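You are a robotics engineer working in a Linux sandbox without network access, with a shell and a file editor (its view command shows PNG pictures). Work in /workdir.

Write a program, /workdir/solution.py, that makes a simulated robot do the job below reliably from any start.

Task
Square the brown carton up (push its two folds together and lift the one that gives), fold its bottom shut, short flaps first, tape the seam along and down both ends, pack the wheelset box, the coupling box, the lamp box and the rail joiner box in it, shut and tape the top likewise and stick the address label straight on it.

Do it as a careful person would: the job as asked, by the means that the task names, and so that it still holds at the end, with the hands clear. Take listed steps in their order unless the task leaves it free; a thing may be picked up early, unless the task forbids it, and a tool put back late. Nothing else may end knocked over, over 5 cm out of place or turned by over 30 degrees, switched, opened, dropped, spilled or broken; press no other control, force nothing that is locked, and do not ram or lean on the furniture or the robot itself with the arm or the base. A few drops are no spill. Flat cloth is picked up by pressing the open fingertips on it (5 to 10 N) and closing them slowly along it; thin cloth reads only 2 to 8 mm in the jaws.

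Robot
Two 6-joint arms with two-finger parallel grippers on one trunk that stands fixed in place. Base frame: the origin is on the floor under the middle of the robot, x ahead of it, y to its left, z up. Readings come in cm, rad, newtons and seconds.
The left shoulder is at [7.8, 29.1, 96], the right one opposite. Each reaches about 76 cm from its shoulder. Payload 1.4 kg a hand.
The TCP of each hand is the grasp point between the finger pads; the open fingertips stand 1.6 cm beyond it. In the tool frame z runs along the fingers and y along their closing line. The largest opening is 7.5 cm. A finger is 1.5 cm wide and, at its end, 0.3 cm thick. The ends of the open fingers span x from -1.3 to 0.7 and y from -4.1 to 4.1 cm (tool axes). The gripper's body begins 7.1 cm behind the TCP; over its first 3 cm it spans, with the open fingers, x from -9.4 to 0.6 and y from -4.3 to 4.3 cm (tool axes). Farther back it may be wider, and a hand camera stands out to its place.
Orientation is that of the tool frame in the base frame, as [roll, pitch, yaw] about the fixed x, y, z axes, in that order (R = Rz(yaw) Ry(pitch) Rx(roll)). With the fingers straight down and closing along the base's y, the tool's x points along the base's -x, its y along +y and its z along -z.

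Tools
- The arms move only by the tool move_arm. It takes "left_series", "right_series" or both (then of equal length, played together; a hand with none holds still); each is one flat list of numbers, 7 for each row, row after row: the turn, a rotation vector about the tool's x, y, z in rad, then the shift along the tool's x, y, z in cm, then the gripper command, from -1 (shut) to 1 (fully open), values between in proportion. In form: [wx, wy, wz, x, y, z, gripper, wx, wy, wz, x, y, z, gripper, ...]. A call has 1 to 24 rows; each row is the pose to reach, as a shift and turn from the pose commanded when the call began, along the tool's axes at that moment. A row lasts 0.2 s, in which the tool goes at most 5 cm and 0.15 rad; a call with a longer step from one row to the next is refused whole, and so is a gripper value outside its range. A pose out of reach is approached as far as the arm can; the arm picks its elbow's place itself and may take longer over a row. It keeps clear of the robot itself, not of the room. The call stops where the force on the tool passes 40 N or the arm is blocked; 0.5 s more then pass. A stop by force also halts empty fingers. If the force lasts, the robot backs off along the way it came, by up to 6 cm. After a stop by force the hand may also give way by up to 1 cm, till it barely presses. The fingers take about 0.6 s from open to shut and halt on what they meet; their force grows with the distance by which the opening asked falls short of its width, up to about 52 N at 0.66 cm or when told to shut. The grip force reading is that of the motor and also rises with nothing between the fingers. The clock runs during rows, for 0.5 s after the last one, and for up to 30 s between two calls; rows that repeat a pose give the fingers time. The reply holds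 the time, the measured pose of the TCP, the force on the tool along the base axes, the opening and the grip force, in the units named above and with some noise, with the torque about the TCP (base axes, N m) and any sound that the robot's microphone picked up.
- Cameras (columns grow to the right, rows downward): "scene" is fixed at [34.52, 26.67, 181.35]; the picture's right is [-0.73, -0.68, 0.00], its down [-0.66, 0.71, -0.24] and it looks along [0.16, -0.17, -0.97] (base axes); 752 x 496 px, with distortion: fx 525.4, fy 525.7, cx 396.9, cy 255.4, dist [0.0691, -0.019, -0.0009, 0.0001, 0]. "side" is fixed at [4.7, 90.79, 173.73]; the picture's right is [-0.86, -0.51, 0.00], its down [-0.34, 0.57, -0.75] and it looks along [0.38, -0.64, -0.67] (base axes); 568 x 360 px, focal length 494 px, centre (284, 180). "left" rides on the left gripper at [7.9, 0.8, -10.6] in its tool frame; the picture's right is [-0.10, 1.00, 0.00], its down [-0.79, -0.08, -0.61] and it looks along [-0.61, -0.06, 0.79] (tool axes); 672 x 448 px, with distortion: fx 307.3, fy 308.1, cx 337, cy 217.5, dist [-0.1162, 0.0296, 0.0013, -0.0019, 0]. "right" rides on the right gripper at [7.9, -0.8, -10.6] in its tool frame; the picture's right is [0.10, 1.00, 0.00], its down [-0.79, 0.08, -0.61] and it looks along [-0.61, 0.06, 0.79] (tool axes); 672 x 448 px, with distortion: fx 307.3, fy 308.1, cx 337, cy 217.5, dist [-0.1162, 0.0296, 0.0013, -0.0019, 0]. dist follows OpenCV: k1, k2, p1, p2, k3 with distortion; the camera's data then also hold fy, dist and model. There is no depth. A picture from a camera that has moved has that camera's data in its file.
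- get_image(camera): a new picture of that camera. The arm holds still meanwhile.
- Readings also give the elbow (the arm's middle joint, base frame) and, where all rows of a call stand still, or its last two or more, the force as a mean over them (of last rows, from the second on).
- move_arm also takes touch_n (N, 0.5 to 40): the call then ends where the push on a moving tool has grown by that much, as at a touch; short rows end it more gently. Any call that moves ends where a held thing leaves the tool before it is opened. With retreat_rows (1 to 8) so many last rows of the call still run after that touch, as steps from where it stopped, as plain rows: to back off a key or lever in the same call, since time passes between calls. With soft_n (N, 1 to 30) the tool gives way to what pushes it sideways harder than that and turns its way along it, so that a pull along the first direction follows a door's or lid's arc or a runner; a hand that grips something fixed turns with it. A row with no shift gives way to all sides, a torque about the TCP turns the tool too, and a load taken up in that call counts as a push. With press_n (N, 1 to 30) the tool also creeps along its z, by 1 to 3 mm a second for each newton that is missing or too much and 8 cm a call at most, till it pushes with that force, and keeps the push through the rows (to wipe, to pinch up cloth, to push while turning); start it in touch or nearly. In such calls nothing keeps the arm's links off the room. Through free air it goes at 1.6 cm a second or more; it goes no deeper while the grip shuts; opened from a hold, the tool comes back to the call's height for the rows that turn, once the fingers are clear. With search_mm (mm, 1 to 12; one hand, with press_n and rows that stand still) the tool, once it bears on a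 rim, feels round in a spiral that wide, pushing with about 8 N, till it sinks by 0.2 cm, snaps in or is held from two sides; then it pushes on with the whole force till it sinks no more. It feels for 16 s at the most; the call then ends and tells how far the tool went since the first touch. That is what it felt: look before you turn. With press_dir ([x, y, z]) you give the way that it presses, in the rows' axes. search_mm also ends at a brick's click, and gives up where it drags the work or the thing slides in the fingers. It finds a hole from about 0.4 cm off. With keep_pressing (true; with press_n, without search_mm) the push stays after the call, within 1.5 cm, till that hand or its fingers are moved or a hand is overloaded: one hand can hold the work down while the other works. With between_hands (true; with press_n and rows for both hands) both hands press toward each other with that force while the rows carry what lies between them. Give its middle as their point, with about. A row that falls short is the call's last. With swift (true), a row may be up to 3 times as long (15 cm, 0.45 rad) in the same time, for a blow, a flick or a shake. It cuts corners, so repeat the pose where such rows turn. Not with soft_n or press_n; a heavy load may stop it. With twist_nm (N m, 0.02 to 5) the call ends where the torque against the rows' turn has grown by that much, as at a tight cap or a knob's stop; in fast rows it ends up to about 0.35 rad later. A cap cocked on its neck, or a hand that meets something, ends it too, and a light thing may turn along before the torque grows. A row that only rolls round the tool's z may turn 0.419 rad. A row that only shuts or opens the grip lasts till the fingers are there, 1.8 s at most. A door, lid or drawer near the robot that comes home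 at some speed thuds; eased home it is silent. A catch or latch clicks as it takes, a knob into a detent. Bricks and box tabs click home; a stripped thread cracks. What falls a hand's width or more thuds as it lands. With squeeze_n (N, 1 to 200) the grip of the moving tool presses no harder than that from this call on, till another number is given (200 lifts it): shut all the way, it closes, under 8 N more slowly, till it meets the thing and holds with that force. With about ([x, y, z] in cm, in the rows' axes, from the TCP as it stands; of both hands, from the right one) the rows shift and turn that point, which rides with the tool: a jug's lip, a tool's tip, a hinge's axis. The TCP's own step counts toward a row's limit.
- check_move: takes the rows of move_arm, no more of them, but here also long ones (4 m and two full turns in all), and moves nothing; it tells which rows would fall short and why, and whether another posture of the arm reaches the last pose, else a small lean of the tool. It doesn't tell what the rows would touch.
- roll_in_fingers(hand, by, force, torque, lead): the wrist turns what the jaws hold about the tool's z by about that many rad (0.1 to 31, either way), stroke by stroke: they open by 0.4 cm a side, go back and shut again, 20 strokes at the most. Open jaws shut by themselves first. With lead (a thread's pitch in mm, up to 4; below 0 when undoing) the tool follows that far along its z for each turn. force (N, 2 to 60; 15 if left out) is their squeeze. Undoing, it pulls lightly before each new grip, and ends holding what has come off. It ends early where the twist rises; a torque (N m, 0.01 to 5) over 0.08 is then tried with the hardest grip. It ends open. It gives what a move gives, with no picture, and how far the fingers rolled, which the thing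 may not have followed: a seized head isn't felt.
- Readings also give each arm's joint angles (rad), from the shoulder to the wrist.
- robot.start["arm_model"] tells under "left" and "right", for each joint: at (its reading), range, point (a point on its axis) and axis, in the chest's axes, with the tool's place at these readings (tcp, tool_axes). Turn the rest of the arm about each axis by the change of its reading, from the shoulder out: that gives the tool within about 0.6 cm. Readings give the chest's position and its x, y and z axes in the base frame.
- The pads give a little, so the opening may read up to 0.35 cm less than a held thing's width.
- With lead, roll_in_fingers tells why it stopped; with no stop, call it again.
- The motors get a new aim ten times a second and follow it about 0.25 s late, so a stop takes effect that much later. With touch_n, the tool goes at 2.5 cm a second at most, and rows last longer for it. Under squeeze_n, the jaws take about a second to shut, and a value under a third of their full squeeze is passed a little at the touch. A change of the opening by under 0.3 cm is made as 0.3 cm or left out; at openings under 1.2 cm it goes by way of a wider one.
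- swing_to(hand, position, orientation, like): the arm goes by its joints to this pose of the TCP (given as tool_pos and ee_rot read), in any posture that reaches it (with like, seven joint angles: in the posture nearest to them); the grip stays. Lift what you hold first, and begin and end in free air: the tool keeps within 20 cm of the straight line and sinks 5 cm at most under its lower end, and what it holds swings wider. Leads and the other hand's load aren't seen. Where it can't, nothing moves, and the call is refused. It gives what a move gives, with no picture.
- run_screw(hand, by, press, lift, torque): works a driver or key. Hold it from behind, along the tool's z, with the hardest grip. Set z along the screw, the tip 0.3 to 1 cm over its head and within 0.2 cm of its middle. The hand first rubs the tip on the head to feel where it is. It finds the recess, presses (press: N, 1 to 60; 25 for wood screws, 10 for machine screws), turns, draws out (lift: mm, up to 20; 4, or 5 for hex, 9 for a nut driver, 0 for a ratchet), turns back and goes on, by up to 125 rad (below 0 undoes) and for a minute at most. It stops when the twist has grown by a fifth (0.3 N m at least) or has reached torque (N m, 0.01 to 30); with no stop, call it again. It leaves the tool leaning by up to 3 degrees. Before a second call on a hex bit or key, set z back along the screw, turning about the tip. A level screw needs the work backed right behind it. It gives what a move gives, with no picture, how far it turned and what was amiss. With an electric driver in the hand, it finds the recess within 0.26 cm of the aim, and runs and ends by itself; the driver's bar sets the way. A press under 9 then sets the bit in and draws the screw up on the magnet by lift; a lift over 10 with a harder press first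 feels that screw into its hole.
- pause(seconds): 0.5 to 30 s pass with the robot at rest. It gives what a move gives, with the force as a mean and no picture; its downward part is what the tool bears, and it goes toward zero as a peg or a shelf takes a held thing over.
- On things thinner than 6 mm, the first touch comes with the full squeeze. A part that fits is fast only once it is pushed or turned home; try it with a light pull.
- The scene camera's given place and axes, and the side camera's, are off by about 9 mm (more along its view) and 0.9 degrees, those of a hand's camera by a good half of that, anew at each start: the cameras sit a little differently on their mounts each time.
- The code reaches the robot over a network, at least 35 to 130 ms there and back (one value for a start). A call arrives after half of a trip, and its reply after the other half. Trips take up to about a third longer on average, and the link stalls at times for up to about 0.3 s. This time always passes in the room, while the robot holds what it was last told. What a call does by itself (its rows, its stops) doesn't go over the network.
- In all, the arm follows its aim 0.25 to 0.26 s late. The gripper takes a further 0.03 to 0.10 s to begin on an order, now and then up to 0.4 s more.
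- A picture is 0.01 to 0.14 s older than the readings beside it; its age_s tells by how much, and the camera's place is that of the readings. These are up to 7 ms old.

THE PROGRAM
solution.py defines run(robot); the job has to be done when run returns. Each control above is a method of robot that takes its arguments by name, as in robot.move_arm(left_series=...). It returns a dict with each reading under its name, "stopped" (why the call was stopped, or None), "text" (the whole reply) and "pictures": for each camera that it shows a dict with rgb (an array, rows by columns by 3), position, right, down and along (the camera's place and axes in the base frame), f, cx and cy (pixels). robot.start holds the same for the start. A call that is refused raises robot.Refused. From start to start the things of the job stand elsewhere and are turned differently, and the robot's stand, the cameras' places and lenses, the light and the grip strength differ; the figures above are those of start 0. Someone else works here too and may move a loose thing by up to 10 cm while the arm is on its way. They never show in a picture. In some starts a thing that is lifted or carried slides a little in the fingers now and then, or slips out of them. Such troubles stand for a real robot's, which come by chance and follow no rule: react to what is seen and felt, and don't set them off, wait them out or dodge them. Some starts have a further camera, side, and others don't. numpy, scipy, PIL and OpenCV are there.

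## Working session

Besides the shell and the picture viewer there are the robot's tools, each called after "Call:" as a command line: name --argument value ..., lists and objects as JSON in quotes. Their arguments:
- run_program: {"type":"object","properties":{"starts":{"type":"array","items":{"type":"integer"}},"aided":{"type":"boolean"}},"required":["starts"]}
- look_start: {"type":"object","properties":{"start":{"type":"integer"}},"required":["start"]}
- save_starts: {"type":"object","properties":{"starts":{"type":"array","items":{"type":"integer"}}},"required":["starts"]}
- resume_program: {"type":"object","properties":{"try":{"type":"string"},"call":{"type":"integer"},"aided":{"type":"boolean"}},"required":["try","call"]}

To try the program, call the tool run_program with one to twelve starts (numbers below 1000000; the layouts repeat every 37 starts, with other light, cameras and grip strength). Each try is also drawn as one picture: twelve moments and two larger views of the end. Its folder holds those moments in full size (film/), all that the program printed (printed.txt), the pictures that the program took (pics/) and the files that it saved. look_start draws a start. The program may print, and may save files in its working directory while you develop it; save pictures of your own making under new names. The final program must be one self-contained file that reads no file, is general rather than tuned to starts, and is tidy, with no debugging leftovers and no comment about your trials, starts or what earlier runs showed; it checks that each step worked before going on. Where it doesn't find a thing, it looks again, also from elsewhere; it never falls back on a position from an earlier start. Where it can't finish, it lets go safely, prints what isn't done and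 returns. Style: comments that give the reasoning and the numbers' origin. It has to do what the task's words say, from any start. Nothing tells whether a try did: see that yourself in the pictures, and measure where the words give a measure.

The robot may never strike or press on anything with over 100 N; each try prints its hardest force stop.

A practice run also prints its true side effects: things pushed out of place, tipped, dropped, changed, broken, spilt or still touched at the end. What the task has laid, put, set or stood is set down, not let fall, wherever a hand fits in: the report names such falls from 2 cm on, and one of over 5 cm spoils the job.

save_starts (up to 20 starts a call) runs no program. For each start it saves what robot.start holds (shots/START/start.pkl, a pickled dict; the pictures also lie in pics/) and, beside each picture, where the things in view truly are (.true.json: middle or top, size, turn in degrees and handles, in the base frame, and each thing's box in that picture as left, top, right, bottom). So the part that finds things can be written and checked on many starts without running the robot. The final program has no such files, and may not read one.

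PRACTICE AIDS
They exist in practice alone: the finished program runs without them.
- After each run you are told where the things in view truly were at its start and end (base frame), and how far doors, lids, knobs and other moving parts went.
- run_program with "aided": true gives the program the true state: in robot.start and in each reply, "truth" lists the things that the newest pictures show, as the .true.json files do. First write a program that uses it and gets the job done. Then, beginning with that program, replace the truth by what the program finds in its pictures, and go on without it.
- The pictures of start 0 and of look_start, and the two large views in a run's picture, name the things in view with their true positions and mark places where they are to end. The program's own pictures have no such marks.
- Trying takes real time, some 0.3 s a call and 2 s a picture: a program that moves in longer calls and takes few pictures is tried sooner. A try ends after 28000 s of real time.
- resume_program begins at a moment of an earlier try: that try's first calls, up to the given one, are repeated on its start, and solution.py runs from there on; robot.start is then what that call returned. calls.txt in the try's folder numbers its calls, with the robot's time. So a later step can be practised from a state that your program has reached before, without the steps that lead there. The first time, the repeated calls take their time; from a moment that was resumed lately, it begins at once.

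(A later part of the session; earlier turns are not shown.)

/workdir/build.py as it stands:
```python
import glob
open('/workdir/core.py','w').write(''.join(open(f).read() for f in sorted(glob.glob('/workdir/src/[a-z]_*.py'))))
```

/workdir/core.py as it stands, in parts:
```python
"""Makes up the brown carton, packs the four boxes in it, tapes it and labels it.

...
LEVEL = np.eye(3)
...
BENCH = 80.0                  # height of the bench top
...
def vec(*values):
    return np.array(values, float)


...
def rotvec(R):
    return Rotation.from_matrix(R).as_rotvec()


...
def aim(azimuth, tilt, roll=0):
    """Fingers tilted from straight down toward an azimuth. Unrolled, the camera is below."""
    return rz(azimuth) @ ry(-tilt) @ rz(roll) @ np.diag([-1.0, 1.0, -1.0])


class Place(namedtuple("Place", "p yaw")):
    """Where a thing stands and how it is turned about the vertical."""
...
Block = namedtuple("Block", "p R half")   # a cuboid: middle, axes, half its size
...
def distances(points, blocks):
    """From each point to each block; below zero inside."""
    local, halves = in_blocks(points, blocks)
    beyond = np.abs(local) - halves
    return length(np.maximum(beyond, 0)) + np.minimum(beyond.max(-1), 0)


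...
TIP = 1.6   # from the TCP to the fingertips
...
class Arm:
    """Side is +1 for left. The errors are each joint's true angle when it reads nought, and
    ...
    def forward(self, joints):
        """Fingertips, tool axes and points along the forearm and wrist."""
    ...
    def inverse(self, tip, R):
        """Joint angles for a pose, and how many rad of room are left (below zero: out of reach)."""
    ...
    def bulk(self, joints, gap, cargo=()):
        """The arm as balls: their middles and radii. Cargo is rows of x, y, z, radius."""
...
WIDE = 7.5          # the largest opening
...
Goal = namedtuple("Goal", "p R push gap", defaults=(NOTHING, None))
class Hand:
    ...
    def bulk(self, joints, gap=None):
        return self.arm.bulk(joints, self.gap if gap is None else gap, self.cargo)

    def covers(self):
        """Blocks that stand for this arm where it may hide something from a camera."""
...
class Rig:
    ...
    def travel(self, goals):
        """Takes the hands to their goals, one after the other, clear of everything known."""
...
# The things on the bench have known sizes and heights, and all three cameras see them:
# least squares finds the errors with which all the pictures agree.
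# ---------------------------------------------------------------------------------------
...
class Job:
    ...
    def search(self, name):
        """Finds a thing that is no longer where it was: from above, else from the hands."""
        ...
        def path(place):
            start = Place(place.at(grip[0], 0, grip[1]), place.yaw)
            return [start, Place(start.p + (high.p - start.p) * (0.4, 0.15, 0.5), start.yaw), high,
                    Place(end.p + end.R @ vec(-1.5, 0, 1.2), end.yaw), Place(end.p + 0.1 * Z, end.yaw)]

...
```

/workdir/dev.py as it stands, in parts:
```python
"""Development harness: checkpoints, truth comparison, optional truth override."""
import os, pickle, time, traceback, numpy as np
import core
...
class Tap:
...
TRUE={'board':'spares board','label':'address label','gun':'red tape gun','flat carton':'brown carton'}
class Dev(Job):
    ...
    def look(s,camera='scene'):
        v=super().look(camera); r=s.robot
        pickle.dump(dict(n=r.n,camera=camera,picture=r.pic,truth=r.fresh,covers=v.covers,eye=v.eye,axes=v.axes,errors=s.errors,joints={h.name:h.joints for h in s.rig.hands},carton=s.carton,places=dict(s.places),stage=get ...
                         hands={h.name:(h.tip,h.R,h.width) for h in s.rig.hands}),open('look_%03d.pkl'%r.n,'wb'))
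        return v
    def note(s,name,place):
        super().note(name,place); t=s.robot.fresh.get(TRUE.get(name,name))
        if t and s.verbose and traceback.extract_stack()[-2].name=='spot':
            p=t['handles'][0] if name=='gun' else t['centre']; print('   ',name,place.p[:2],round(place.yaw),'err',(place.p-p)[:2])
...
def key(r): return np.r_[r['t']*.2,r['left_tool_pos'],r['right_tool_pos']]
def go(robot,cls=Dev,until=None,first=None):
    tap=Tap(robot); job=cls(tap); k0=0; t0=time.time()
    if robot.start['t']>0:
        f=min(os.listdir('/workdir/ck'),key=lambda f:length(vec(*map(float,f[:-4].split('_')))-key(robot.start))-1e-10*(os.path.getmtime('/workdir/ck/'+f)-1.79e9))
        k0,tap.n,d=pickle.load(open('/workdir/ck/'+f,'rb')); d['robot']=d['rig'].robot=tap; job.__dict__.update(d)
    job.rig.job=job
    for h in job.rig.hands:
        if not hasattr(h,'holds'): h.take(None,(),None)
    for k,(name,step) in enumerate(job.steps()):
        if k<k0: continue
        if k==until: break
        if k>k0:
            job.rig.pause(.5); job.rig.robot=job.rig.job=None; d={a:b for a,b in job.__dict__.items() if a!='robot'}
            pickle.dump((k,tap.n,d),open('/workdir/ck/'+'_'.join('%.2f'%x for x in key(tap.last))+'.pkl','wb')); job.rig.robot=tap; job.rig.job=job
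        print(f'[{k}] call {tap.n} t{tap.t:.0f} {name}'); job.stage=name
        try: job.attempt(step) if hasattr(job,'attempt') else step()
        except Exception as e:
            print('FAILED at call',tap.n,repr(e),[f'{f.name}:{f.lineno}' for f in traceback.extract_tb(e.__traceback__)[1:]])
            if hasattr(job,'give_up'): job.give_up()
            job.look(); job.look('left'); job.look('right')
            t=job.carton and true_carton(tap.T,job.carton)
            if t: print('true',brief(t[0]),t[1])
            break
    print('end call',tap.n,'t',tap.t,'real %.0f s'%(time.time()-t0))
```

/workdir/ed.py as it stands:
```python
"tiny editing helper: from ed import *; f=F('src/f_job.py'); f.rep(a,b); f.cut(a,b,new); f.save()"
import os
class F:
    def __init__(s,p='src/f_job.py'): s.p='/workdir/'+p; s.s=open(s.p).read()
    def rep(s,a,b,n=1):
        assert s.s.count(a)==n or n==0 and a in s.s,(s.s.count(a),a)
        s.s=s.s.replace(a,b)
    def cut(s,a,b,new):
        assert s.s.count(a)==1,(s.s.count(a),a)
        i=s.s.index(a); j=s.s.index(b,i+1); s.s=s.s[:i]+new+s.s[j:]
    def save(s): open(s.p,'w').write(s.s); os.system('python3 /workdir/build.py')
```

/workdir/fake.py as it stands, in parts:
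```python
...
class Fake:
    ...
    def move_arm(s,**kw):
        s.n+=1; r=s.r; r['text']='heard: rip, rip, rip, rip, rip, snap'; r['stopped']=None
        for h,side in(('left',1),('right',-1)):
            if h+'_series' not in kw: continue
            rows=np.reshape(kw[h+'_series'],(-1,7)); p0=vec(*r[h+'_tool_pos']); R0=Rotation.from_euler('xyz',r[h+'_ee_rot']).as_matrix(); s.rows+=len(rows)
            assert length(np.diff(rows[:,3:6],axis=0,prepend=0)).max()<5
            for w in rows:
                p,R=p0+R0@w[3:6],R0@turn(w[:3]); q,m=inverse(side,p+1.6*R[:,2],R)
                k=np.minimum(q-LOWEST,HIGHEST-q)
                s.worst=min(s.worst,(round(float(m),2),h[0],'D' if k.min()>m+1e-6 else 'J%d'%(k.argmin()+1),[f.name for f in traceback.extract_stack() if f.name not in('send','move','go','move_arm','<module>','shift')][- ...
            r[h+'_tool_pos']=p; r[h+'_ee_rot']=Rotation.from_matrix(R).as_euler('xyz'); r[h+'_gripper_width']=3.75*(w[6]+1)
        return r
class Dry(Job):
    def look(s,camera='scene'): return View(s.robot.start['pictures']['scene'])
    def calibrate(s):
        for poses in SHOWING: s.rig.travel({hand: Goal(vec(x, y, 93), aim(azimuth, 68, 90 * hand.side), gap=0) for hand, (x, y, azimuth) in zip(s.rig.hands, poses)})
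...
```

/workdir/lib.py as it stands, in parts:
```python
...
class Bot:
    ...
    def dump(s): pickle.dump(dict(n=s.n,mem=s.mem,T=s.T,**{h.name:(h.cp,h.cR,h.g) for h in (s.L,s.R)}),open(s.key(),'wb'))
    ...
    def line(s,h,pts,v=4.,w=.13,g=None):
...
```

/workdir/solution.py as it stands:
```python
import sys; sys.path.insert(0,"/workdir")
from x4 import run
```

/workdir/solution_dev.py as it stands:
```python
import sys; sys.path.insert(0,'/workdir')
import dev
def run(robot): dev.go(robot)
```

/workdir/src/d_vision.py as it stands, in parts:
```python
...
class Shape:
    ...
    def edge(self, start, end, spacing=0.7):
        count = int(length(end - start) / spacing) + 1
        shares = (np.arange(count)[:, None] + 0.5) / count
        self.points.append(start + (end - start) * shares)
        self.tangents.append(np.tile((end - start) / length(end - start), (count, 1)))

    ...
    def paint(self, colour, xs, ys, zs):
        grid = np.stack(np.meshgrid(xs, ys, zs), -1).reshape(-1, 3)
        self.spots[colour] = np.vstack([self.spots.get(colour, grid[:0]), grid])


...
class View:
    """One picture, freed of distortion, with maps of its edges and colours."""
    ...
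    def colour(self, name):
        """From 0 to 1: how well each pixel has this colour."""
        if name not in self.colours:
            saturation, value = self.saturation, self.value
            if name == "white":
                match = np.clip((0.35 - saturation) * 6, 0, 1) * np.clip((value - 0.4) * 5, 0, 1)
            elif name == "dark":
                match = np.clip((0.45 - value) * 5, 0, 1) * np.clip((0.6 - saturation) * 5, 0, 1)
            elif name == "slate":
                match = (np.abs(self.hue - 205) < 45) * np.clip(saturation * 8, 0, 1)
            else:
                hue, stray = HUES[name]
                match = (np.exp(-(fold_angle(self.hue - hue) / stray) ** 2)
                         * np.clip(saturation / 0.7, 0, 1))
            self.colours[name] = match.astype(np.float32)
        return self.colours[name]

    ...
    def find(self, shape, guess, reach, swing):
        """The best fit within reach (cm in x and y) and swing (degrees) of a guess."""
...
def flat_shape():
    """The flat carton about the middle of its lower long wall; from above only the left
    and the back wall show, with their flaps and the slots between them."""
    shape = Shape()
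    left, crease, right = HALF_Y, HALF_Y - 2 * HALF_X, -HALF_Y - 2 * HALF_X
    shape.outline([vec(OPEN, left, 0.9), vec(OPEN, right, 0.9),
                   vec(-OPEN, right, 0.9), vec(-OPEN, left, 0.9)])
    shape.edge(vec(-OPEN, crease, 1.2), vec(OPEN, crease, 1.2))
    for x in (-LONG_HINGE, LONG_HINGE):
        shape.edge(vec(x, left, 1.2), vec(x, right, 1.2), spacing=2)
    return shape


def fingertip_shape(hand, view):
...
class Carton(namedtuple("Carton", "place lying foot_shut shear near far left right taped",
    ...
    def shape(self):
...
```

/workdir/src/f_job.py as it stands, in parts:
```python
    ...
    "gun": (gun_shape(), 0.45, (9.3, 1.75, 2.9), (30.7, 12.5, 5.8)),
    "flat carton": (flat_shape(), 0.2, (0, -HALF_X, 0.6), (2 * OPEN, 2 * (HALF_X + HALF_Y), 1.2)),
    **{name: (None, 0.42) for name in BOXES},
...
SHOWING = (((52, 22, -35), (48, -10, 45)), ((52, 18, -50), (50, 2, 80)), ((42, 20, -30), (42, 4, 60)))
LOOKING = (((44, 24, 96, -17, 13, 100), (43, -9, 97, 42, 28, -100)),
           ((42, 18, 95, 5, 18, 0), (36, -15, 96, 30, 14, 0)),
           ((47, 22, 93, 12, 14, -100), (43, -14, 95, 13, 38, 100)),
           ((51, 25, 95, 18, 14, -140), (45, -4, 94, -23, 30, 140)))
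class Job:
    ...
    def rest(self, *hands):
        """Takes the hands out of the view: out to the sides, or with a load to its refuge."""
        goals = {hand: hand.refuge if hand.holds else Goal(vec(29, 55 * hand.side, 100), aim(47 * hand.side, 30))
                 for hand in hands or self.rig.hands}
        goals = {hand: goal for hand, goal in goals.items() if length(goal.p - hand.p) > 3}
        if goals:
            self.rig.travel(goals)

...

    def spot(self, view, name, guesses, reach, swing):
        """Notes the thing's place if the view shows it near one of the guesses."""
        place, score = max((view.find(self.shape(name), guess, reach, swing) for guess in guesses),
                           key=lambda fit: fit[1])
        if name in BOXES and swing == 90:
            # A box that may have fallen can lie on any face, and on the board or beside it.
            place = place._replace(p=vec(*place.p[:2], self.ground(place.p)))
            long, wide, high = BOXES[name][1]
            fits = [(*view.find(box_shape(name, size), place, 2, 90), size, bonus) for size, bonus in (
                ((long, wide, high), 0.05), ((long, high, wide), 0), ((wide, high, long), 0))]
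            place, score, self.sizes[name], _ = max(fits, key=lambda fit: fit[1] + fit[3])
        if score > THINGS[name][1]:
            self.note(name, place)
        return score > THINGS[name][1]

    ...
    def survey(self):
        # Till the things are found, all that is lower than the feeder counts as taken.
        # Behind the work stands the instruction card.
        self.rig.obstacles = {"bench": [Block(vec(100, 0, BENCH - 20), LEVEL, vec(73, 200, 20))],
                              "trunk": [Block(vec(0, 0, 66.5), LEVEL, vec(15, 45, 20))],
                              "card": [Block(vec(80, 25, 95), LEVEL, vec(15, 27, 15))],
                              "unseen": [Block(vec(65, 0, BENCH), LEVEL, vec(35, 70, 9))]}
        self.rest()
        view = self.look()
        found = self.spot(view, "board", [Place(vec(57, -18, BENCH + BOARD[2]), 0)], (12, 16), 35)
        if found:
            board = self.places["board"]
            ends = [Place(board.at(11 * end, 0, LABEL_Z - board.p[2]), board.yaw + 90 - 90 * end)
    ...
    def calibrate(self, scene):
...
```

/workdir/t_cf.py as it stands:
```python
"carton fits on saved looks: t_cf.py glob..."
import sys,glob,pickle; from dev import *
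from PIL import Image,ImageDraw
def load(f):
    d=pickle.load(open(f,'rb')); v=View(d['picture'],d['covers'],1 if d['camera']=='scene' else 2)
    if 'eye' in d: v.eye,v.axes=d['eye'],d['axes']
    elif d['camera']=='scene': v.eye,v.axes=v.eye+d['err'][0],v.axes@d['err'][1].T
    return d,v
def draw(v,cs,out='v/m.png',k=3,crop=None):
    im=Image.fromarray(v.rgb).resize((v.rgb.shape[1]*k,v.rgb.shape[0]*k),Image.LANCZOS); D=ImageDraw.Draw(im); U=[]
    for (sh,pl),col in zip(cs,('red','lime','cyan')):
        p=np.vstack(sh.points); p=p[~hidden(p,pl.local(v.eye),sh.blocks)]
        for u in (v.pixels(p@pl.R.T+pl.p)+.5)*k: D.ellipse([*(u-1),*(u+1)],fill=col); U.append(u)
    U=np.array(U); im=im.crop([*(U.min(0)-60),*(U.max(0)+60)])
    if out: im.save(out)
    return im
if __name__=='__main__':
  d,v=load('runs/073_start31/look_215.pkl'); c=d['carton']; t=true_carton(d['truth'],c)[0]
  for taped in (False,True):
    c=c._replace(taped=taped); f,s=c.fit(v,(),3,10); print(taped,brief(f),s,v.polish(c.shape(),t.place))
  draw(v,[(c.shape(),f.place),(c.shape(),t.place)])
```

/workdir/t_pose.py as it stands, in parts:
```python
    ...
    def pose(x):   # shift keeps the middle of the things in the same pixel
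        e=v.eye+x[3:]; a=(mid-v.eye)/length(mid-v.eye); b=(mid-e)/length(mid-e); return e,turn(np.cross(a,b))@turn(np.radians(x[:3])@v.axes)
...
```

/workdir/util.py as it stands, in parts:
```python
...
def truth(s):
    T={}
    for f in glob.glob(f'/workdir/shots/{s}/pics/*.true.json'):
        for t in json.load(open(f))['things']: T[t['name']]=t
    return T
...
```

View /workdir/v/m.png

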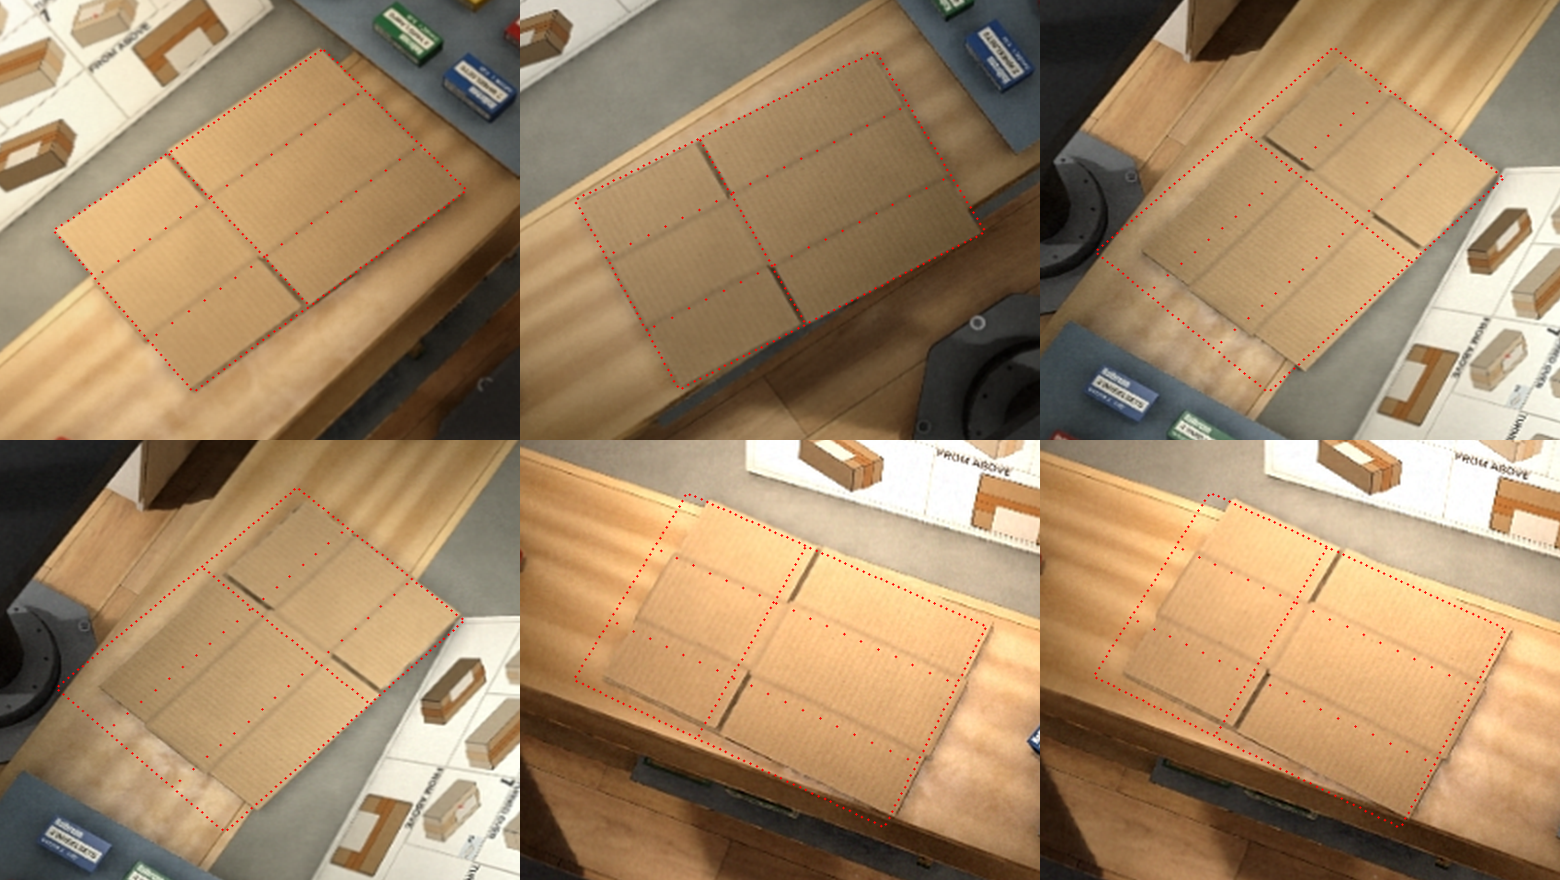

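```bash
cd /workdir && python3 - <<'EOF'
import sys; sys.path.insert(0,'/workdir')
from t_cf import *
for f in ('077_start1/look_028','077_start12/look_028','077_start5/look_029','077_start20/look_067'):
    d,v=load('/workdir/runs/%s.pkl'%f); print(f,d['err'][0],np.degrees(rotvec(d['err'][1])),d['picture']['position'],d['picture']['f'],d['picture'].get('dist'))
EOF
cat > t_flat.py <<'EOF'
import sys,glob,util; from t_cf import *
for n in range(37):
    st=util.load(n); v=View(st['pictures']['scene']); t=util.truth(n)['brown carton']; pl=Place(vec(*t['centre'][:2],80),t['yaw']+90)
    rig=Rig(type('R',(),{'start':st})); v.covers=rig.left.covers()+rig.right.covers()
    p,s=v.find(flat_shape(),pl,3,4); 
    far=max((v.find(flat_shape(),Place(pl.p+(0,dy,0),pl.yaw),(8,6),30) for dy in(-12,12,-22,22)),key=lambda f:f[1])
    print(n,(p.p-pl.p)[:2],'%.2f false %.2f'%(s,far[1]),end=' | ')
EOF
OMP_NUM_THREADS=1 python3 t_flat.py
```

```text
077_start1/look_028 [ 0.3 -0.9 -0.5] [-0.6 -0.1 -0.4] [  8.8  34.4 206.6] 684.3 [ 0.1 -0.  -0.   0.   0. ]
077_start12/look_028 [-0.1 -0.1 -1. ] [-0.2  0.2  0. ] [ 34.7   3.8 186.4] 535.0 [ 0.1 -0.  -0.   0.   0. ]
077_start5/look_029 [  1.1   4.5 -11.3] [-0.1 -1.1  2.1] [ 44.2 -20.7 184.1] 477.7 [ 0.1 -0.  -0.   0.   0. ]
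077_start20/look_067 [ 0.7  0.8 -2.7] [ 0.2  0.1 -0.5] [ 19.3 -14.5 182.6] 550.3 [ 0.1 -0.  -0.   0.   0. ]
0 [-0.6 -2.1] 0.29 false 0.23 | 1 [-0.2  2.8] 0.35 false 0.30 | 2 [-0.5  0.5] 0.32 false 0.25 | 3 [-0.6  2.8] 0.32 false 0.22 | 4 [ 0.6 -1.4] 0.28 false 0.28 | 5 [-0.5  0.2] 0.36 false 0.27 | 6 [0.9 2.7] 0.35 false 0.27 | 7 [-1.6  0.6] 0.35 false 0.25 | 8 [0.  1.3] 0.28 false 0.24 | Traceback (most recent call last):
  File "/workdir/t_flat.py", line 3, in <module>
    st=util.load(n); v=View(st['pictures']['scene']); t=util.truth(n)['brown carton']; pl=Place(vec(*t['centre'][:2],80),t['yaw']+90)
                                                        ~~~~~~~~~~~~~^^^^^^^^^^^^^^^^
KeyError: 'brown carton'
```

```bash
cd /workdir && cat > /tmp/e.py <<'EOF'
from ed import *
f=F('src/d_vision.py')
f.rep('''        shape.edge(vec(x, left, 1.2), vec(x, right, 1.2), spacing=2)
''','''        shape.edge(vec(x, left, 1.2), vec(x, right, 1.2), spacing=2)
    shape.paint("slot", np.outer((-1, 1), np.linspace(5.2, 11.2, 8)).ravel(), crease, 1.0)
    shape.paint("card", np.linspace(1 - OPEN, OPEN - 1, 8), np.linspace(right + 1, left - 1, 10), 1.0)
''')
f.rep('''            elif name == "slate":''','''            elif name == "card":
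                match = (np.abs(self.hue - 31) < 16) * np.clip(saturation * 8 - 1.6, 0, 1)
            elif name == "slot":   # a thin line that is darker than both its sides
                depth = cv2.morphologyEx(np.log(value + 0.05), cv2.MORPH_BLACKHAT, np.ones((7, 7)))
                match = np.clip(cv2.dilate(depth, np.ones((3, 3))) * 6 - 0.3, 0, 1)
            elif name == "slate":''')
f.save()
EOF
python3 /tmp/e.py
cat > t_flat.py <<'EOF'
import sys,glob,util; from t_cf import *
for n in range(int(sys.argv[1]),37,2):
    st=util.load(n); v=View(st['pictures']['scene']); T=util.truth(n)
    if 'brown carton' not in T: continue
    t=T['brown carton']; pl=Place(vec(*t['centre'][:2],80),t['yaw']+90)
    rig=Rig(type('R',(),{'start':st})); v.covers=rig.left.covers()+rig.right.covers()
    p,s=v.find(flat_shape(),pl,3,4); 
    far=max((v.find(flat_shape(),Place(pl.p+(0,dy,0),pl.yaw),(8,6),30) for dy in(-12,12,-22,22)),key=lambda f:f[1])
    print(n,(p.p-pl.p)[:2],'%.2f false %.2f'%(s,far[1]),end=' | ')
EOF
export OMP_NUM_THREADS=1; python3 t_flat.py 0 > /tmp/a.txt & python3 t_flat.py 1 > /tmp/b.txt; wait; cat /tmp/a.txt /tmp/b.txt
```

```text
0 [-0.6 -2. ] 0.77 false 0.77 | 2 [-0.6  0.5] 0.79 false 0.56 | 4 [ 0.5 -1.4] 0.71 false 0.61 | 6 [0.8 2.7] 0.85 false 0.85 | 8 [0.  1.3] 0.74 false 0.58 | 10 [-0.8  0.3] 0.81 false 0.55 | 12 [0.7 0.9] 0.77 false 0.59 | 16 [-0.6  0.9] 0.72 false 0.55 | 20 [ 1.  -1.8] 0.80 false 0.59 | 22 [2.6 1.4] 0.86 false 0.58 | 28 [1.8 0.3] 0.83 false 0.50 | 30 [ 0.2 -0.4] 0.86 false 0.59 | 32 [0.4 1.3] 0.86 false 0.57 | 34 [ 0.4 -0.1] 0.85 false 0.62 | 1 [-0.3  2.8] 0.83 false 0.59 | 3 [-0.7  2.8] 0.76 false 0.68 | 5 [-0.5  0.1] 0.86 false 0.54 | 7 [-1.6  0.6] 0.83 false 0.63 | 11 [0.5 0.4] 0.86 false 0.62 | 13 [-0.8  1.5] 0.77 false 0.58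 | 17 [-1.   0.3] 0.76 false 0.54 | 19 [ 0.3 -0.2] 0.80 false 0.60 | 21 [0.4 0.3] 0.84 false 0.62 | 25 [ 0.4 -0.4] 0.85 false 0.69 | 27 [-0.6  0.8] 0.80 false 0.58 | 29 [1.9 1. ] 0.87 false 0.56 | 31 [ 0.3 -0.2] 0.81 false 0.58 | 33 [-1.1 -1. ] 0.82 false 0.58 | 35 [0.3 0.7] 0.82 false 0.62 | 
```

```bash
cd /workdir && python3 - <<'EOF'
from ed import *
f=F('src/f_job.py')
f.rep('(flat_shape(), 0.2,','(flat_shape(), 0.66,')
f.save()
f=F('dev.py')
f.rep('''def go(robot,cls=Dev,until=None,first=None):
    tap=Tap(robot)''','''class Log:
    "everything goes to log.txt; only snags reach the tool's reply"
    def __init__(s): s.f=open('log.txt','w'); s.out=sys.stdout; s.line=''; s.stage=''
    def write(s,t):
        s.f.write(t); s.f.flush(); s.line+=t
        while '\\n' in s.line:
            l,s.line=s.line.split('\\n',1)
            if l.startswith('['): s.stage=l.split(']')[0]+']'
            if l.startswith(('Once','FAILED','end','While','##')): s.out.write(s.stage+' '+l.replace('Once more, since ','')[:220]+'\\n')
    def flush(s): pass
def go(robot,*a,**k):
    sys.stdout=log=Log()
    try: go_(robot,*a,**k)
    finally: sys.stdout=log.out
def go_(robot,cls=Dev,until=None,first=None):
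    tap=Tap(robot)''')
f.rep("import os, pickle,","import os, sys, pickle,")
f.rep('''            job.look(); job.look('left')''','''            traceback.print_exc(file=sys.stdout); job.look(); job.look('left')''')
f.rep('''    def note(s,name,place):''','''    def calibrate(s,scene):
        super().calibrate(scene); T=s.robot.T; E=[]
        for k,p in s.places.items():
            t=T.get(TRUE.get(k,k))
            if t: E.append((p.p-(t['handles'][0] if k=='gun' else t['centre']))[:2])
        print('## calibrated: things off',np.mean(E,0),'sd',np.std(E,0),'zeros',*[np.degrees(s.errors[h][:6]).round().astype(int) for h in('left','right')])
    def clear_hands(s): print('   snag at call',s.robot.n); super().clear_hands()
    def note(s,name,place):''')
f.save()
EOF
cat > x5.py <<'EOF'
"maps the body with check_move"
from dev import *
def run(robot):
    job=Job(robot); rig=job.rig; rng=np.random.default_rng(0); out=[]
    rig.obstacles={"bench": [Block(vec(100, 0, BENCH - 20), LEVEL, vec(73, 200, 20))],"unseen": [Block(vec(65, 0, BENCH), LEVEL, vec(35, 70, 9))]}
    for h in rig.hands:
        job.rest(); rig.travel({h:Goal(vec(50,18*h.side,97),aim(0,50))}); p0,R0=h.command; shown=0
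        for k in range(330):
            while True:
                R=aim(-h.side*rng.uniform(-30,95),rng.uniform(10,90),rng.choice([0,0,90,-90,rng.uniform(-170,170)])); a=vec(52,h.side*rng.uniform(-12,45),rng.uniform(82,104))
                P=[a-X*1.3*i for i in range(23)]
                if h.arm.inverse(P[0],R)[1]>.05 and h.arm.inverse(P[8],R)[1]>.05: break
            rows=[float(x) for p in P for x in(*rotvec(R0.T@R),*((p-TIP*R[:,2]-p0)@R0+TIP*Z),-1)]
            try: t=robot.check_move(**{h.name+'_series':rows})['text']
            except robot.Refused as e: t='REFUSED '+str(e)
            out.append((h.side,P,R,t))
            if shown<3 and 'meet' in t: print(t[:500]); shown+=1
    pickle.dump(out,open('body.pkl','wb'))
EOF
echo 'import sys; sys.path.insert(0,"/workdir")
from x5 import run' > solution.py
```

```text
(no output)
```

Call:
run_program --starts '[20]' --aided true

```text
start 20: the program ran to its end; ended at 88 s after 665 calls; force stops 0; side effects: none; picture: runs/080_start20/film.png
truly, at the start (base frame, cm): brown carton middle [45.2, 13.0, 80.2], turned -92.0 degrees; wheelset box middle [46.0, -22.9, 83.1], turned -3.0 degrees; brown carton inside top [41.2, 13.1, 87.6], turned -92.0 degrees; coupling box middle [45.4, -32.3, 82.6], turned -1.0 degrees; lamp box middle [56.3, -23.4, 82.8], turned -5.0 degrees; rail joiner box middle [55.5, -32.8, 82.7], turned -5.0 degrees; address label middle [67.7, -28.8, 88.9], turned -93.0 degrees; brown carton left bottom flap middle [37.4, 16.5, 80.8], turned to 0.0 degrees (shut 90.0, open 0.0); brown carton front bottom flap middle [36.9, 13.3, 80.2], turned to 0.0 degrees (shut 90.0, open 0.0); brown carton left wall middle [45.3, 16.2, 80.8], turned to 2.0 degrees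 (shut 90.0, open 0.0); red tape gun middle [51.0, 36.2, 82.9], turned 4.0 degrees; brown carton left top flap middle [53.1, 16.0, 80.8], turned to 0.0 degrees (shut 90.0, open 0.0); brown carton front top flap middle [53.4, 12.7, 80.2], turned to 0.0 degrees (shut 90.0, open 0.0); brown carton back bottom flap middle [36.4, -1.2, 81.1], turned to 0.0 degrees (shut 90.0, open 0.0); brown carton back wall middle [44.6, -1.5, 81.1], turned to 178.0 degrees (shut 90.0, open 0.0); brown carton right bottom flap middle [36.7, -4.5, 80.4], turned to -0.0 degrees (shut 90.0, open 0.0)
truly, at the end (base frame, cm): brown carton middle [45.2, 13.0, 80.2], turned -92.0 degrees; wheelset box middle [46.0, -22.9, 83.1], turned -3.0 degrees; brown carton inside top [41.2, 13.1, 87.6], turned -92.0 degrees; coupling box middle [45.4, -32.3, 82.6], turned -1.0 degrees; lamp box middle [56.3, -23.4, 82.8], turned -5.0 degrees; rail joiner box middle [55.5, -32.8, 82.7], turned -5.0 degrees; address label middle [67.7, -28.8, 88.9], turned -93.0 degrees; spares board middle [56.8, -28.2, 80.7], turned -93.0 degrees; brown carton back top flap middle [52.9, -1.8, 81.1], turned to 0.0 degrees (shut 90.0, open 0.0); brown carton back wall middle [44.6, -1.5, 81.1], turned to 178.0 degrees (shut 90.0, open 0.0); brown carton back bottom flap middle [36.4, -1.2, 81.1], turned to 0.0 degrees (shut 90.0, open 0.0); label feeder middle [70.3, -28.9, 85.1], turned -93.0 degrees; brown carton front top flap middle [53.4, 12.7, 80.2], turned to 0.0 degrees (shut 90.0, open 0.0); leaflet middle [75.2, 6.0, 93.3], turned -88.0 degrees; red tape gun middle [51.0, 36.2, 82.9], turned 4.0 degrees; brown carton front bottom flap middle [36.9, 13.3, 80.2], turned to 0.0 degrees (shut 90.0, open 0.0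)
truly, parts that move: brown carton left bottom flap turns from 90 (shut) to 0 (open) degrees: 0 at the start, 0 to 0 on the way, 0 at the end; brown carton front bottom flap turns from 90 (shut) to 0 (open) degrees: 0 at the start, 0 to 0 on the way, 0 at the end; brown carton left wall turns from 90 (shut) to 0 (open) degrees: 2 at the start, 2 to 2 on the way, 2 at the end; brown carton left top flap turns from 90 (shut) to 0 (open) degrees: 0 at the start, 0 to 0 on the way, 0 at the end; brown carton front top flap turns from 90 (shut) to 0 (open) degrees: 0 at the start, 0 to 0 on the way, 0 at the end; brown carton back bottom flap turns from 90 (shut) to 0 (open) degrees: 0 at the start, 0 to 0 on the way, 0 at the end; brown carton back wall turns from 90 (shut) to 0 (open) degrees: 178 at the start, 178 to 178 on the way, 178 at the end; brown carton right bottom flap turns from 90 (shut) to 0 (open) degrees: -0 at the start, -0 to -0 on the way, -0 at the end
left hand would fall short: row 22, 23 (row 22: the arm would meet the robot's body; short by 0.6 cm and 0.0 rad; no clear posture reaches the last pose from here; it does with the tool turned by [0.157, 0.209, 0.0] rad about the base axes)
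left hand would fall short: row 21, 22, 23 (row 21: the arm would meet the robot's body; short by 0.4 cm and 0.0 rad; no clear posture reaches the last pose from here; it does with the tool turned by [-0.07, 0.105, -0.227] rad about the base axes)
left hand would fall short: row 20, 21, 22, 23 (row 20: the arm would meet the robot's body; short by 1.4 cm and 0.0 rad; no clear posture reaches the last pose from here; it does with the tool turned by [-0.052, 0.209, -0.157] rad about the base axes)
right hand would fall short: row 22, 23 (row 22: the arm would meet the robot's body; short by 1.1 cm and 0.0 rad; no clear posture reaches the last pose from here; it does with the tool turned by [-0.14, 0.227, 0.0] rad about the base axes)
right hand would fall short: row 21, 22, 23 (row 21: the arm would meet the robot's body; short by 1.0 cm and 0.0 rad; no clear posture reaches the last pose from here)
right hand would fall short: row 18, 19, 20, 21, 22, 23 (row 18: the arm would meet the robot's body; short by 1.0 cm and 0.0 rad; no clear posture reaches the last pose from here)
```

```bash
cd /workdir && cat > t_body.py <<'EOF'
import re,pickle; from dev import *
D=pickle.load(open('runs/080_start20/body.pkl','rb')); print(Counter(re.sub(r'[\d.]+','',m.group(1)) if (m:=re.search(r'\(row \d+: ([^;]*)',t)) else t[:30] for *_,t in D))
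hit=[];free=[]
for side,P,R,t in D:
    m=re.search(r'\(row (\d+): ([^;]*); short by ([\d.]+)',t); A=Arm(side)
    k=int(m.group(1))-1 if m else 23
    if m and 'body' in m.group(2) and k>0:
        p=P[k]+X*float(m.group(3)); hit.append((side,A.inverse(p,R)[0]))
    free+=[(side,A.inverse(p,R)[0]) for p in P[:k]]
pickle.dump((hit,free),open('/tmp/body.pkl','wb'))
for side,q in hit[::4]:
    tip,R,L=Arm(side).forward(q); print(side,'tip',tip.round(),'bend',L[4].round(),'wrist',L[5].round(),'cam',(tip+R@vec(9,0,-13)).round(),np.degrees(q).round())
EOF
python3 t_body.py
```

```text
Counter({'every row is in reach': 403, "the arm would meet the robot's body": 142, 'joint  at its end ( is at the shoulder)': 104, 'joint ,  at its end ( is at the shoulder)': 11})
1 tip [ 25. -10.  85.] bend [ 14.  -4. 106.] wrist [ 15.  -8. 100.] cam [25.  1. 96.] [ 77.  26. 109.  17. 111. -56.]
1 tip [26. 21. 86.] bend [ 10.  28. 106.] wrist [ 16.  26. 101.] cam [12. 28. 88.] [ 22. -58. 171.  16.  85.  -4.]
1 tip [24. 20. 82.] bend [ 17.  31. 103.] wrist [20. 31. 96.] cam [19. 35. 82.] [ -5. -20. 168.  11.  39. -63.]
1 tip [29. 31. 84.] bend [ 18.  38. 106.] wrist [20. 39. 99.] cam [17. 42. 85.] [-33. -16. 157.  20.  40. -66.]
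1 tip [26. 35. 88.] bend [ 21.  53. 103.] wrist [19. 50. 96.] cam [ 23.  38. 103.] [-58.  17. 133.  58.  48.  42.]
1 tip [24. 24. 90.] bend [ 20.  25. 116.] wrist [ 22.  24. 109.] cam [ 12.  27. 100.] [ 20. -27. 139.  49.  91.   2.]
1 tip [26. 20. 99.] bend [ 13.  33. 107.] wrist [ 19.  36. 104.] cam [13. 27. 94.] [-26. -45. 166.  -2.  10.  15.]
1 tip [ 27.  37. 100.] bend [ 12.  47. 111.] wrist [ 12.  47. 104.] cam [ 12.  32. 103.] [-72. -14. 143.  57.  11.  -6.]
1 tip [30. -9. 87.] bend [13.  9. 95.] wrist [16.  2. 93.] cam [29.  7. 91.] [ 71.  30. 147. -68. 109. -84.]
1 tip [27. 33. 85.] bend [ 20.  31. 110.] wrist [ 23.  31. 104.] cam [14. 27. 93.] [ -4. -27. 152.  29. 100.  20.]
1 tip [25. 27. 85.] bend [ 11.  34. 105.] wrist [14. 36. 98.] cam [13. 22. 95.] [-33. -46. 172.  24.  55.  45.]
1 tip [34. 13. 85.] bend [ 16.  18. 103.] wrist [20. 14. 98.] cam [18. 14. 84.] [ 50.  -4. 159. -26. 131.  29.]
1 tip [24. 33. 95.] bend [  7.  30. 114.] wrist [ 11.  31. 108.] cam [ 21.  21. 104.] [-11. -69. 153.  58. 101. 103.]
1 tip [ 25. -12.  83.] bend [16.  7. 99.] wrist [18.  1. 95.] cam [18.  2. 81.] [ 67.  23. 141. -47.  97.   3.]
1 tip [24. 20. 91.] bend [  8.  30. 106.] wrist [ 13.  31. 101.] cam [11. 17. 99.] [-10. -74. 171.  34.  59.  66.]
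1 tip [26. -7. 89.] bend [10. 10. 99.] wrist [12.  4. 95.] cam [ 11. -10.  93.] [ 78.  16. 152. -47. 141. 115.]
1 tip [28. 30. 86.] bend [ 20.  30. 111.] wrist [ 23.  30. 105.] cam [14. 29. 94.] [  0. -26. 150.  29.  93.   5.]
1 tip [26. 22. 97.] bend [  9.  18. 108.] wrist [ 10.  16. 102.] cam [ 13.  30. 100.] [ 76. -29. 158.  29. 164. -24.]
1 tip [ 25.  19. 100.] bend [  8.  22. 115.] wrist [  9.  18. 109.] cam [12. 27. 99.] [ 76. -47. 148.  38. 151.  -2.]
-1 tip [ 25. -32.  83.] bend [ 20. -45. 103.] wrist [ 19. -45.  95.] cam [ 12. -33.  92.] [ 48.   5. 149.  30. 135.   6.]
-1 tip [29. 11. 84.] bend [ 18.   2. 105.] wrist [19.  6. 98.] cam [31. -1. 94.] [-70.  27. 114.   5.  77.  72.]
-1 tip [27.  7. 89.] bend [ 15. -15.  98.] wrist [18. -9. 96.] cam [33. -7. 94.] [-60.  14. 158. -61. 104.  95.]
-1 tip [28. -2. 91.] bend [11.  8. 99.] wrist [11.  5. 93.] cam [14. -9. 92.] [-82.  42. 102.  62.   4. -26.]
-1 tip [ 27. -26. 100.] bend [ 20. -43. 112.] wrist [ 19. -42. 104.] cam [ 12. -30. 103.] [ 42. -14. 141.  59. 164.   6.]
-1 tip [33. -3. 86.] bend [ 17.  -3. 102.] wrist [18.  0. 96.] cam [19.  0. 81.] [-69.  22. 128.   4.  19. -63.]
-1 tip [ 29. -17.  85.] bend [ 14. -28. 102.] wrist [ 20. -26.  98.] cam [ 18. -28.  84.] [-16. -28. 175. -23. 113.  15.]
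-1 tip [ 26. -21.  87.] bend [  9. -19. 101.] wrist [ 10. -16.  94.] cam [ 14. -29.  92.] [-75.  -9. 170. -10.  26.  30.]
-1 tip [ 24. -21.  85.] bend [ 16. -34. 103.] wrist [ 18. -35.  96.] cam [ 17. -35.  82.] [ 22. -20. 167.  22. 156.  79.]
-1 tip [31. 11. 84.] bend [12.  4. 92.] wrist [13. 11. 90.] cam [18. 11. 76.] [-80.  48. 115. -53.  11. -19.]
-1 tip [ 24. -18. 102.] bend [ 29. -38. 111.] wrist [ 25. -37. 105.] cam [ 13. -29. 104.] [ 19.  -1. 132.  84. 169.  36.]
-1 tip [ 25. -23.  94.] bend [ 30. -43. 105.] wrist [ 26. -41.  99.] cam [ 14. -33. 100.] [ 28.  14. 130.  75. 153.  33.]
-1 tip [ 27. -24.  86.] bend [ 15. -35. 103.] wrist [ 18. -36.  96.] cam [ 18. -36.  82.] [ 28. -23. 170.   7. 157.  63.]
-1 tip [ 25. -19.  92.] bend [ 24. -34. 110.] wrist [ 24. -35. 102.] cam [ 13. -26.  99.] [ 14. -13. 145.  42. 145.  -6.]
-1 tip [28. -2. 86.] bend [10. -6. 99.] wrist [11. -1. 94.] cam [ 19. -13.  92.] [-80.  21. 141. -21.  32.  44.]
-1 tip [ 30. -10.  85.] bend [ 13. -18. 101.] wrist [ 15. -13.  96.] cam [ 25. -23.  93.] [-62.  -3. 166. -32.  65.  70.]
-1 tip [ 26. -10.  86.] bend [ 13.   0. 102.] wrist [12. -1. 95.] cam [ 12. -15.  92.] [-78.  26. 123.  41.  30. -12.]
```

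```bash
cd /workdir && cat > t_body2.py <<'EOF'
import pickle; from dev import *
from scipy.optimize import minimize
hit,free=pickle.load(open('/tmp/body.pkl','rb')); free=[f for f in free if Arm(f[0]).forward(f[1])[0][0]<38][::3]
def B(S):
    M=np.array([Arm(s).bulk(q,0)[0]*(1,s,1) for s,q in S]); return M,Arm(1).bulk(S[0][1],0)[1]
(H,r),(Fr,_)=B(hit),B(free); keep=np.ones(len(r),bool); keep[-8:-5]=False
def blocks(x): return [Block(vec(0,0,x[1]-20),LEVEL,vec(x[0],45,20)),Block(vec(x[2]-8,30,x[4]-20),LEVEL,vec(8,x[3],20)),Block(vec(x[5]-8,0,x[7]-20),LEVEL,vec(8,x[6],20))]
def gap(M,x,full=False):
    d=(distances(M[:,keep],blocks(x))-r[keep][:,None]).min(1); return d if full else d.min(1)
def cost(x): return np.sqrt(.2+gap(H,x)**2).sum()+np.maximum(-gap(Fr,x),0).sum()*.5
x=minimize(cost,[15,86.5,11,4,100,5,3,100],method='Powell').x; print(x); g=gap(H,x,True); print(np.sort(g.min(1)).round(1),Counter(g.argmin(1))); print(np.sort(gap(Fr,x))[:30])
for i in np.where(g.min(1)>1.2)[0]:
    side,q=hit[i]; tip,R,L=Arm(side).forward(q); print('%.1f'%g[i].min(),side,'tip',tip.round(),'bend',L[4].round(),'wrist',L[5].round(),'cam',(tip+R@vec(9,0,-13)).round(),np.degrees(q).round())
EOF
OMP_NUM_THREADS=1 python3 t_body2.py
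```

```text
[15.4 85.9 11.   2.9 99.4  5.9  4.2 93.6]
[-2.4 -2.  -1.5 -1.2 -1.2 -1.2 -1.2 -1.1 -1.1 -1.1 -1.  -1.  -1.  -0.9 -0.9 -0.9 -0.9 -0.9 -0.8 -0.8 -0.8 -0.8 -0.8 -0.7 -0.7 -0.7 -0.7 -0.6 -0.6 -0.6 -0.6 -0.6 -0.6 -0.5 -0.5 -0.5 -0.5 -0.5 -0.5
 -0.4 -0.4 -0.4 -0.3 -0.3 -0.3 -0.3 -0.2 -0.2 -0.2 -0.2 -0.2 -0.1 -0.1 -0.1 -0.1 -0.1 -0.1 -0.   0.   0.   0.   0.   0.   0.1  0.1  0.1  0.1  0.1  0.1  0.1  0.1  0.1  0.1  0.1  0.2  0.2  0.2  0.2
  0.2  0.2  0.3  0.3  0.3  0.3  0.3  0.4  0.4  0.4  0.4  0.4  0.5  0.5  0.5  0.7  0.7  0.7  0.7  0.7  0.7  0.8  0.8  0.8  0.8  0.9  0.9  1.   1.   1.1  1.1  1.1  1.2  1.2  1.2  1.2  1.2  1.3  1.4
  1.4  1.4  1.5  1.9  1.9  1.9  1.9  2.1  2.1  2.2  2.3  2.3  2.4  2.5  2.5  2.6  2.7  2.7  2.8  2.8  3.5  3.7  3.8  4.1  5.1] Counter({np.int64(1): 69, np.int64(0): 68, np.int64(2): 5})
[-1.7 -1.7 -1.  -0.9 -0.9 -0.9 -0.7 -0.7 -0.6 -0.6 -0.6 -0.6 -0.5 -0.5 -0.5 -0.5 -0.5 -0.5 -0.5 -0.4 -0.4 -0.4 -0.4 -0.4 -0.4 -0.3 -0.3 -0.3 -0.2 -0.2]
3.7 1 tip [ 25. -10.  85.] bend [ 14.  -4. 106.] wrist [ 15.  -8. 100.] cam [25.  1. 96.] [ 77.  26. 109.  17. 111. -56.]
1.9 1 tip [ 25.  24. 102.] bend [  7.  19. 111.] wrist [  7.  18. 104.] cam [ 11.  32. 103.] [ 84. -37. 154.  50. 175. -12.]
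1.2 1 tip [26. 11. 82.] bend [ 13.  22. 101.] wrist [16. 19. 95.] cam [16.  5. 91.] [ 50. -14. 172. -16. 113. 116.]
1.5 1 tip [30. -8. 87.] bend [15. 11. 97.] wrist [17.  4. 94.] cam [31.  7. 92.] [ 66.  21. 150. -58.  97. -87.]
2.7 1 tip [25. 35. 86.] bend [22. 57. 95.] wrist [20. 52. 90.] cam [16. 41. 98.] [-59.  39. 123.  68.  41.  -7.]
2.1 1 tip [26. 35. 88.] bend [ 21.  53. 103.] wrist [19. 50. 96.] cam [ 23.  38. 103.] [-58.  17. 133.  58.  48.  42.]
1.3 1 tip [ 27.  37. 100.] bend [ 12.  47. 111.] wrist [ 12.  47. 104.] cam [ 12.  32. 103.] [-72. -14. 143.  57.  11.  -6.]
4.1 1 tip [ 24.  27. 104.] bend [  9.  17. 116.] wrist [  8.  19. 108.] cam [ 10.  33. 107.] [ 78. -32. 142.  82. 165.  12.]
2.7 1 tip [27. -3. 84.] bend [ 15.  -2. 105.] wrist [15. -5. 98.] cam [21.  8. 94.] [ 75.  25. 114.  22. 123. -32.]
2.3 1 tip [28. 15. 86.] bend [ 11.  19. 102.] wrist [13. 15. 97.] cam [20. 27. 94.] [ 67. -14. 167. -14. 131. -52.]
1.4 1 tip [25. 16. 91.] bend [ 12.  24. 112.] wrist [ 16.  20. 107.] cam [11. 23. 94.] [ 44. -43. 154.  25. 103.  13.]
3.8 1 tip [24. 27. 82.] bend [ 17.  25. 107.] wrist [ 19.  25. 100.] cam [26. 36. 95.] [ 23. -26. 160.  34.  89. -97.]
1.9 1 tip [24. 33. 95.] bend [  7.  30. 114.] wrist [ 11.  31. 108.] cam [ 21.  21. 104.] [-11. -69. 153.  58. 101. 103.]
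2.5 1 tip [27. 20. 83.] bend [ 13.  19. 104.] wrist [15. 16. 97.] cam [19. 29. 93.] [ 58. -14. 163.   5. 124. -42.]
2.3 -1 tip [ 26. -36. 100.] bend [ 14. -51. 113.] wrist [ 13. -48. 106.] cam [ 11. -34. 104.] [ 68.  -7. 132.  77. 158.  24.]
2.6 -1 tip [29. 11. 84.] bend [ 18.   2. 105.] wrist [19.  6. 98.] cam [31. -1. 94.] [-70.  27. 114.   5.  77.  72.]
2.5 -1 tip [27.  7. 89.] bend [ 15. -15.  98.] wrist [18. -9. 96.] cam [33. -7. 94.] [-60.  14. 158. -61. 104.  95.]
1.4 -1 tip [ 27. -26. 100.] bend [ 20. -43. 112.] wrist [ 19. -42. 104.] cam [ 12. -30. 103.] [ 42. -14. 141.  59. 164.   6.]
1.2 -1 tip [ 29. -26.  95.] bend [ 13. -36. 105.] wrist [ 16. -39. 100.] cam [ 13. -25.  98.] [ 42. -34. 168.   3. 159. -45.]
2.4 -1 tip [ 28. -42.  83.] bend [ 13. -38. 104.] wrist [ 16. -41.  98.] cam [ 25. -31.  93.] [ 49. -22. 168.  -1. 103. -73.]
3.5 -1 tip [25. -6. 82.] bend [ 18.  -8. 107.] wrist [ 19.  -6. 100.] cam [ 30. -14.  95.] [-62.   6. 135.  25.  87.  79.]
1.9 -1 tip [ 26. -28.  93.] bend [ 10. -27. 112.] wrist [ 14. -24. 107.] cam [ 11. -23.  93.] [-39. -56. 156.  41.  44. -42.]
5.1 -1 tip [ 25. -29.  97.] bend [ 18. -49. 106.] wrist [ 16. -45. 100.] cam [ 13. -33. 107.] [ 58.   4. 140.  76. 154.   0.]
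2.2 -1 tip [ 24. -18. 102.] bend [ 29. -38. 111.] wrist [ 25. -37. 105.] cam [ 13. -29. 104.] [ 19.  -1. 132.  84. 169.  36.]
1.4 -1 tip [ 25. -23.  94.] bend [ 30. -43. 105.] wrist [ 26. -41.  99.] cam [ 14. -33. 100.] [ 28.  14. 130.  75. 153.  33.]
2.8 -1 tip [28. -7. 83.] bend [ 16.  -8. 105.] wrist [17. -5. 99.] cam [ 24. -17.  94.] [-65.   8. 138.  13.  67.  46.]
2.8 -1 tip [ 26. -18.  83.] bend [ 26. -34. 101.] wrist [ 24. -34.  94.] cam [ 29. -21.  98.] [ 11.  10. 151.  32. 133. -96.]
1.9 -1 tip [26.  0. 85.] bend [ 13. -17. 100.] wrist [ 15. -12.  96.] cam [12.  2. 93.] [ -63.    2.  164.  -38.   66. -107.]
2.1 -1 tip [ 30. -10.  85.] bend [ 13. -18. 101.] wrist [ 15. -13.  96.] cam [ 25. -23.  93.] [-62.  -3. 166. -32.  65.  70.]
1.2 -1 tip [ 26. -10.  86.] bend [ 13.   0. 102.] wrist [12. -1. 95.] cam [ 12. -15.  92.] [-78.  26. 123.  41.  30. -12.]
```

```bash
cd /workdir && python3 - <<'EOF'
from ed import *
f=F('src/f_job.py')
f.rep('''"trunk": [Block(vec(0, 0, 66.5), LEVEL, vec(15, 45, 20))],''','''"trunk": [Block(vec(0, 0, 66), LEVEL, vec(15.8, 45, 20)),
                                        *[Block(vec(4, y, 90), LEVEL, vec(8, 4, 12)) for y in (-30, 30)]],''')
f.save()
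f=F('fake.py')
f.rep("q,m=inverse(side,p+1.6*R[:,2],R)","q,m=Arm(side).inverse(p+1.6*R[:,2],R)")
f.cut("    def calibrate(s):","    def spot(","""    def calibrate(s,scene):
        for poses in SHOWING: s.rig.travel({hand: Goal(vec(x, y, 93), aim(azimuth, 68, 90 * hand.side), gap=0) for hand, (x, y, azimuth) in zip(s.rig.hands, poses)})
        for poses in LOOKING: s.rig.travel({hand: Goal(vec(*pose[:3]), aim(*pose[3:]), gap=WIDE) for hand, pose in zip(s.rig.hands, poses)})
""")
f.save()
EOF
cp solution_dev.py solution.py; export OMP_NUM_THREADS=1; python3 fake.py 20 5 > /tmp/a.txt & python3 fake.py 1 22 > /tmp/b.txt; wait; cat /tmp/a.txt /tmp/b.txt
```

```text
20 calls 348 rows 3628 37s carry:l ease 0.4 slide_gun:l ease 0.4
5 calls 350 rows 3663 39s
1 calls 355 rows 3740 35s
22 calls 356 rows 3710 27s carry:l ease 0.4
```

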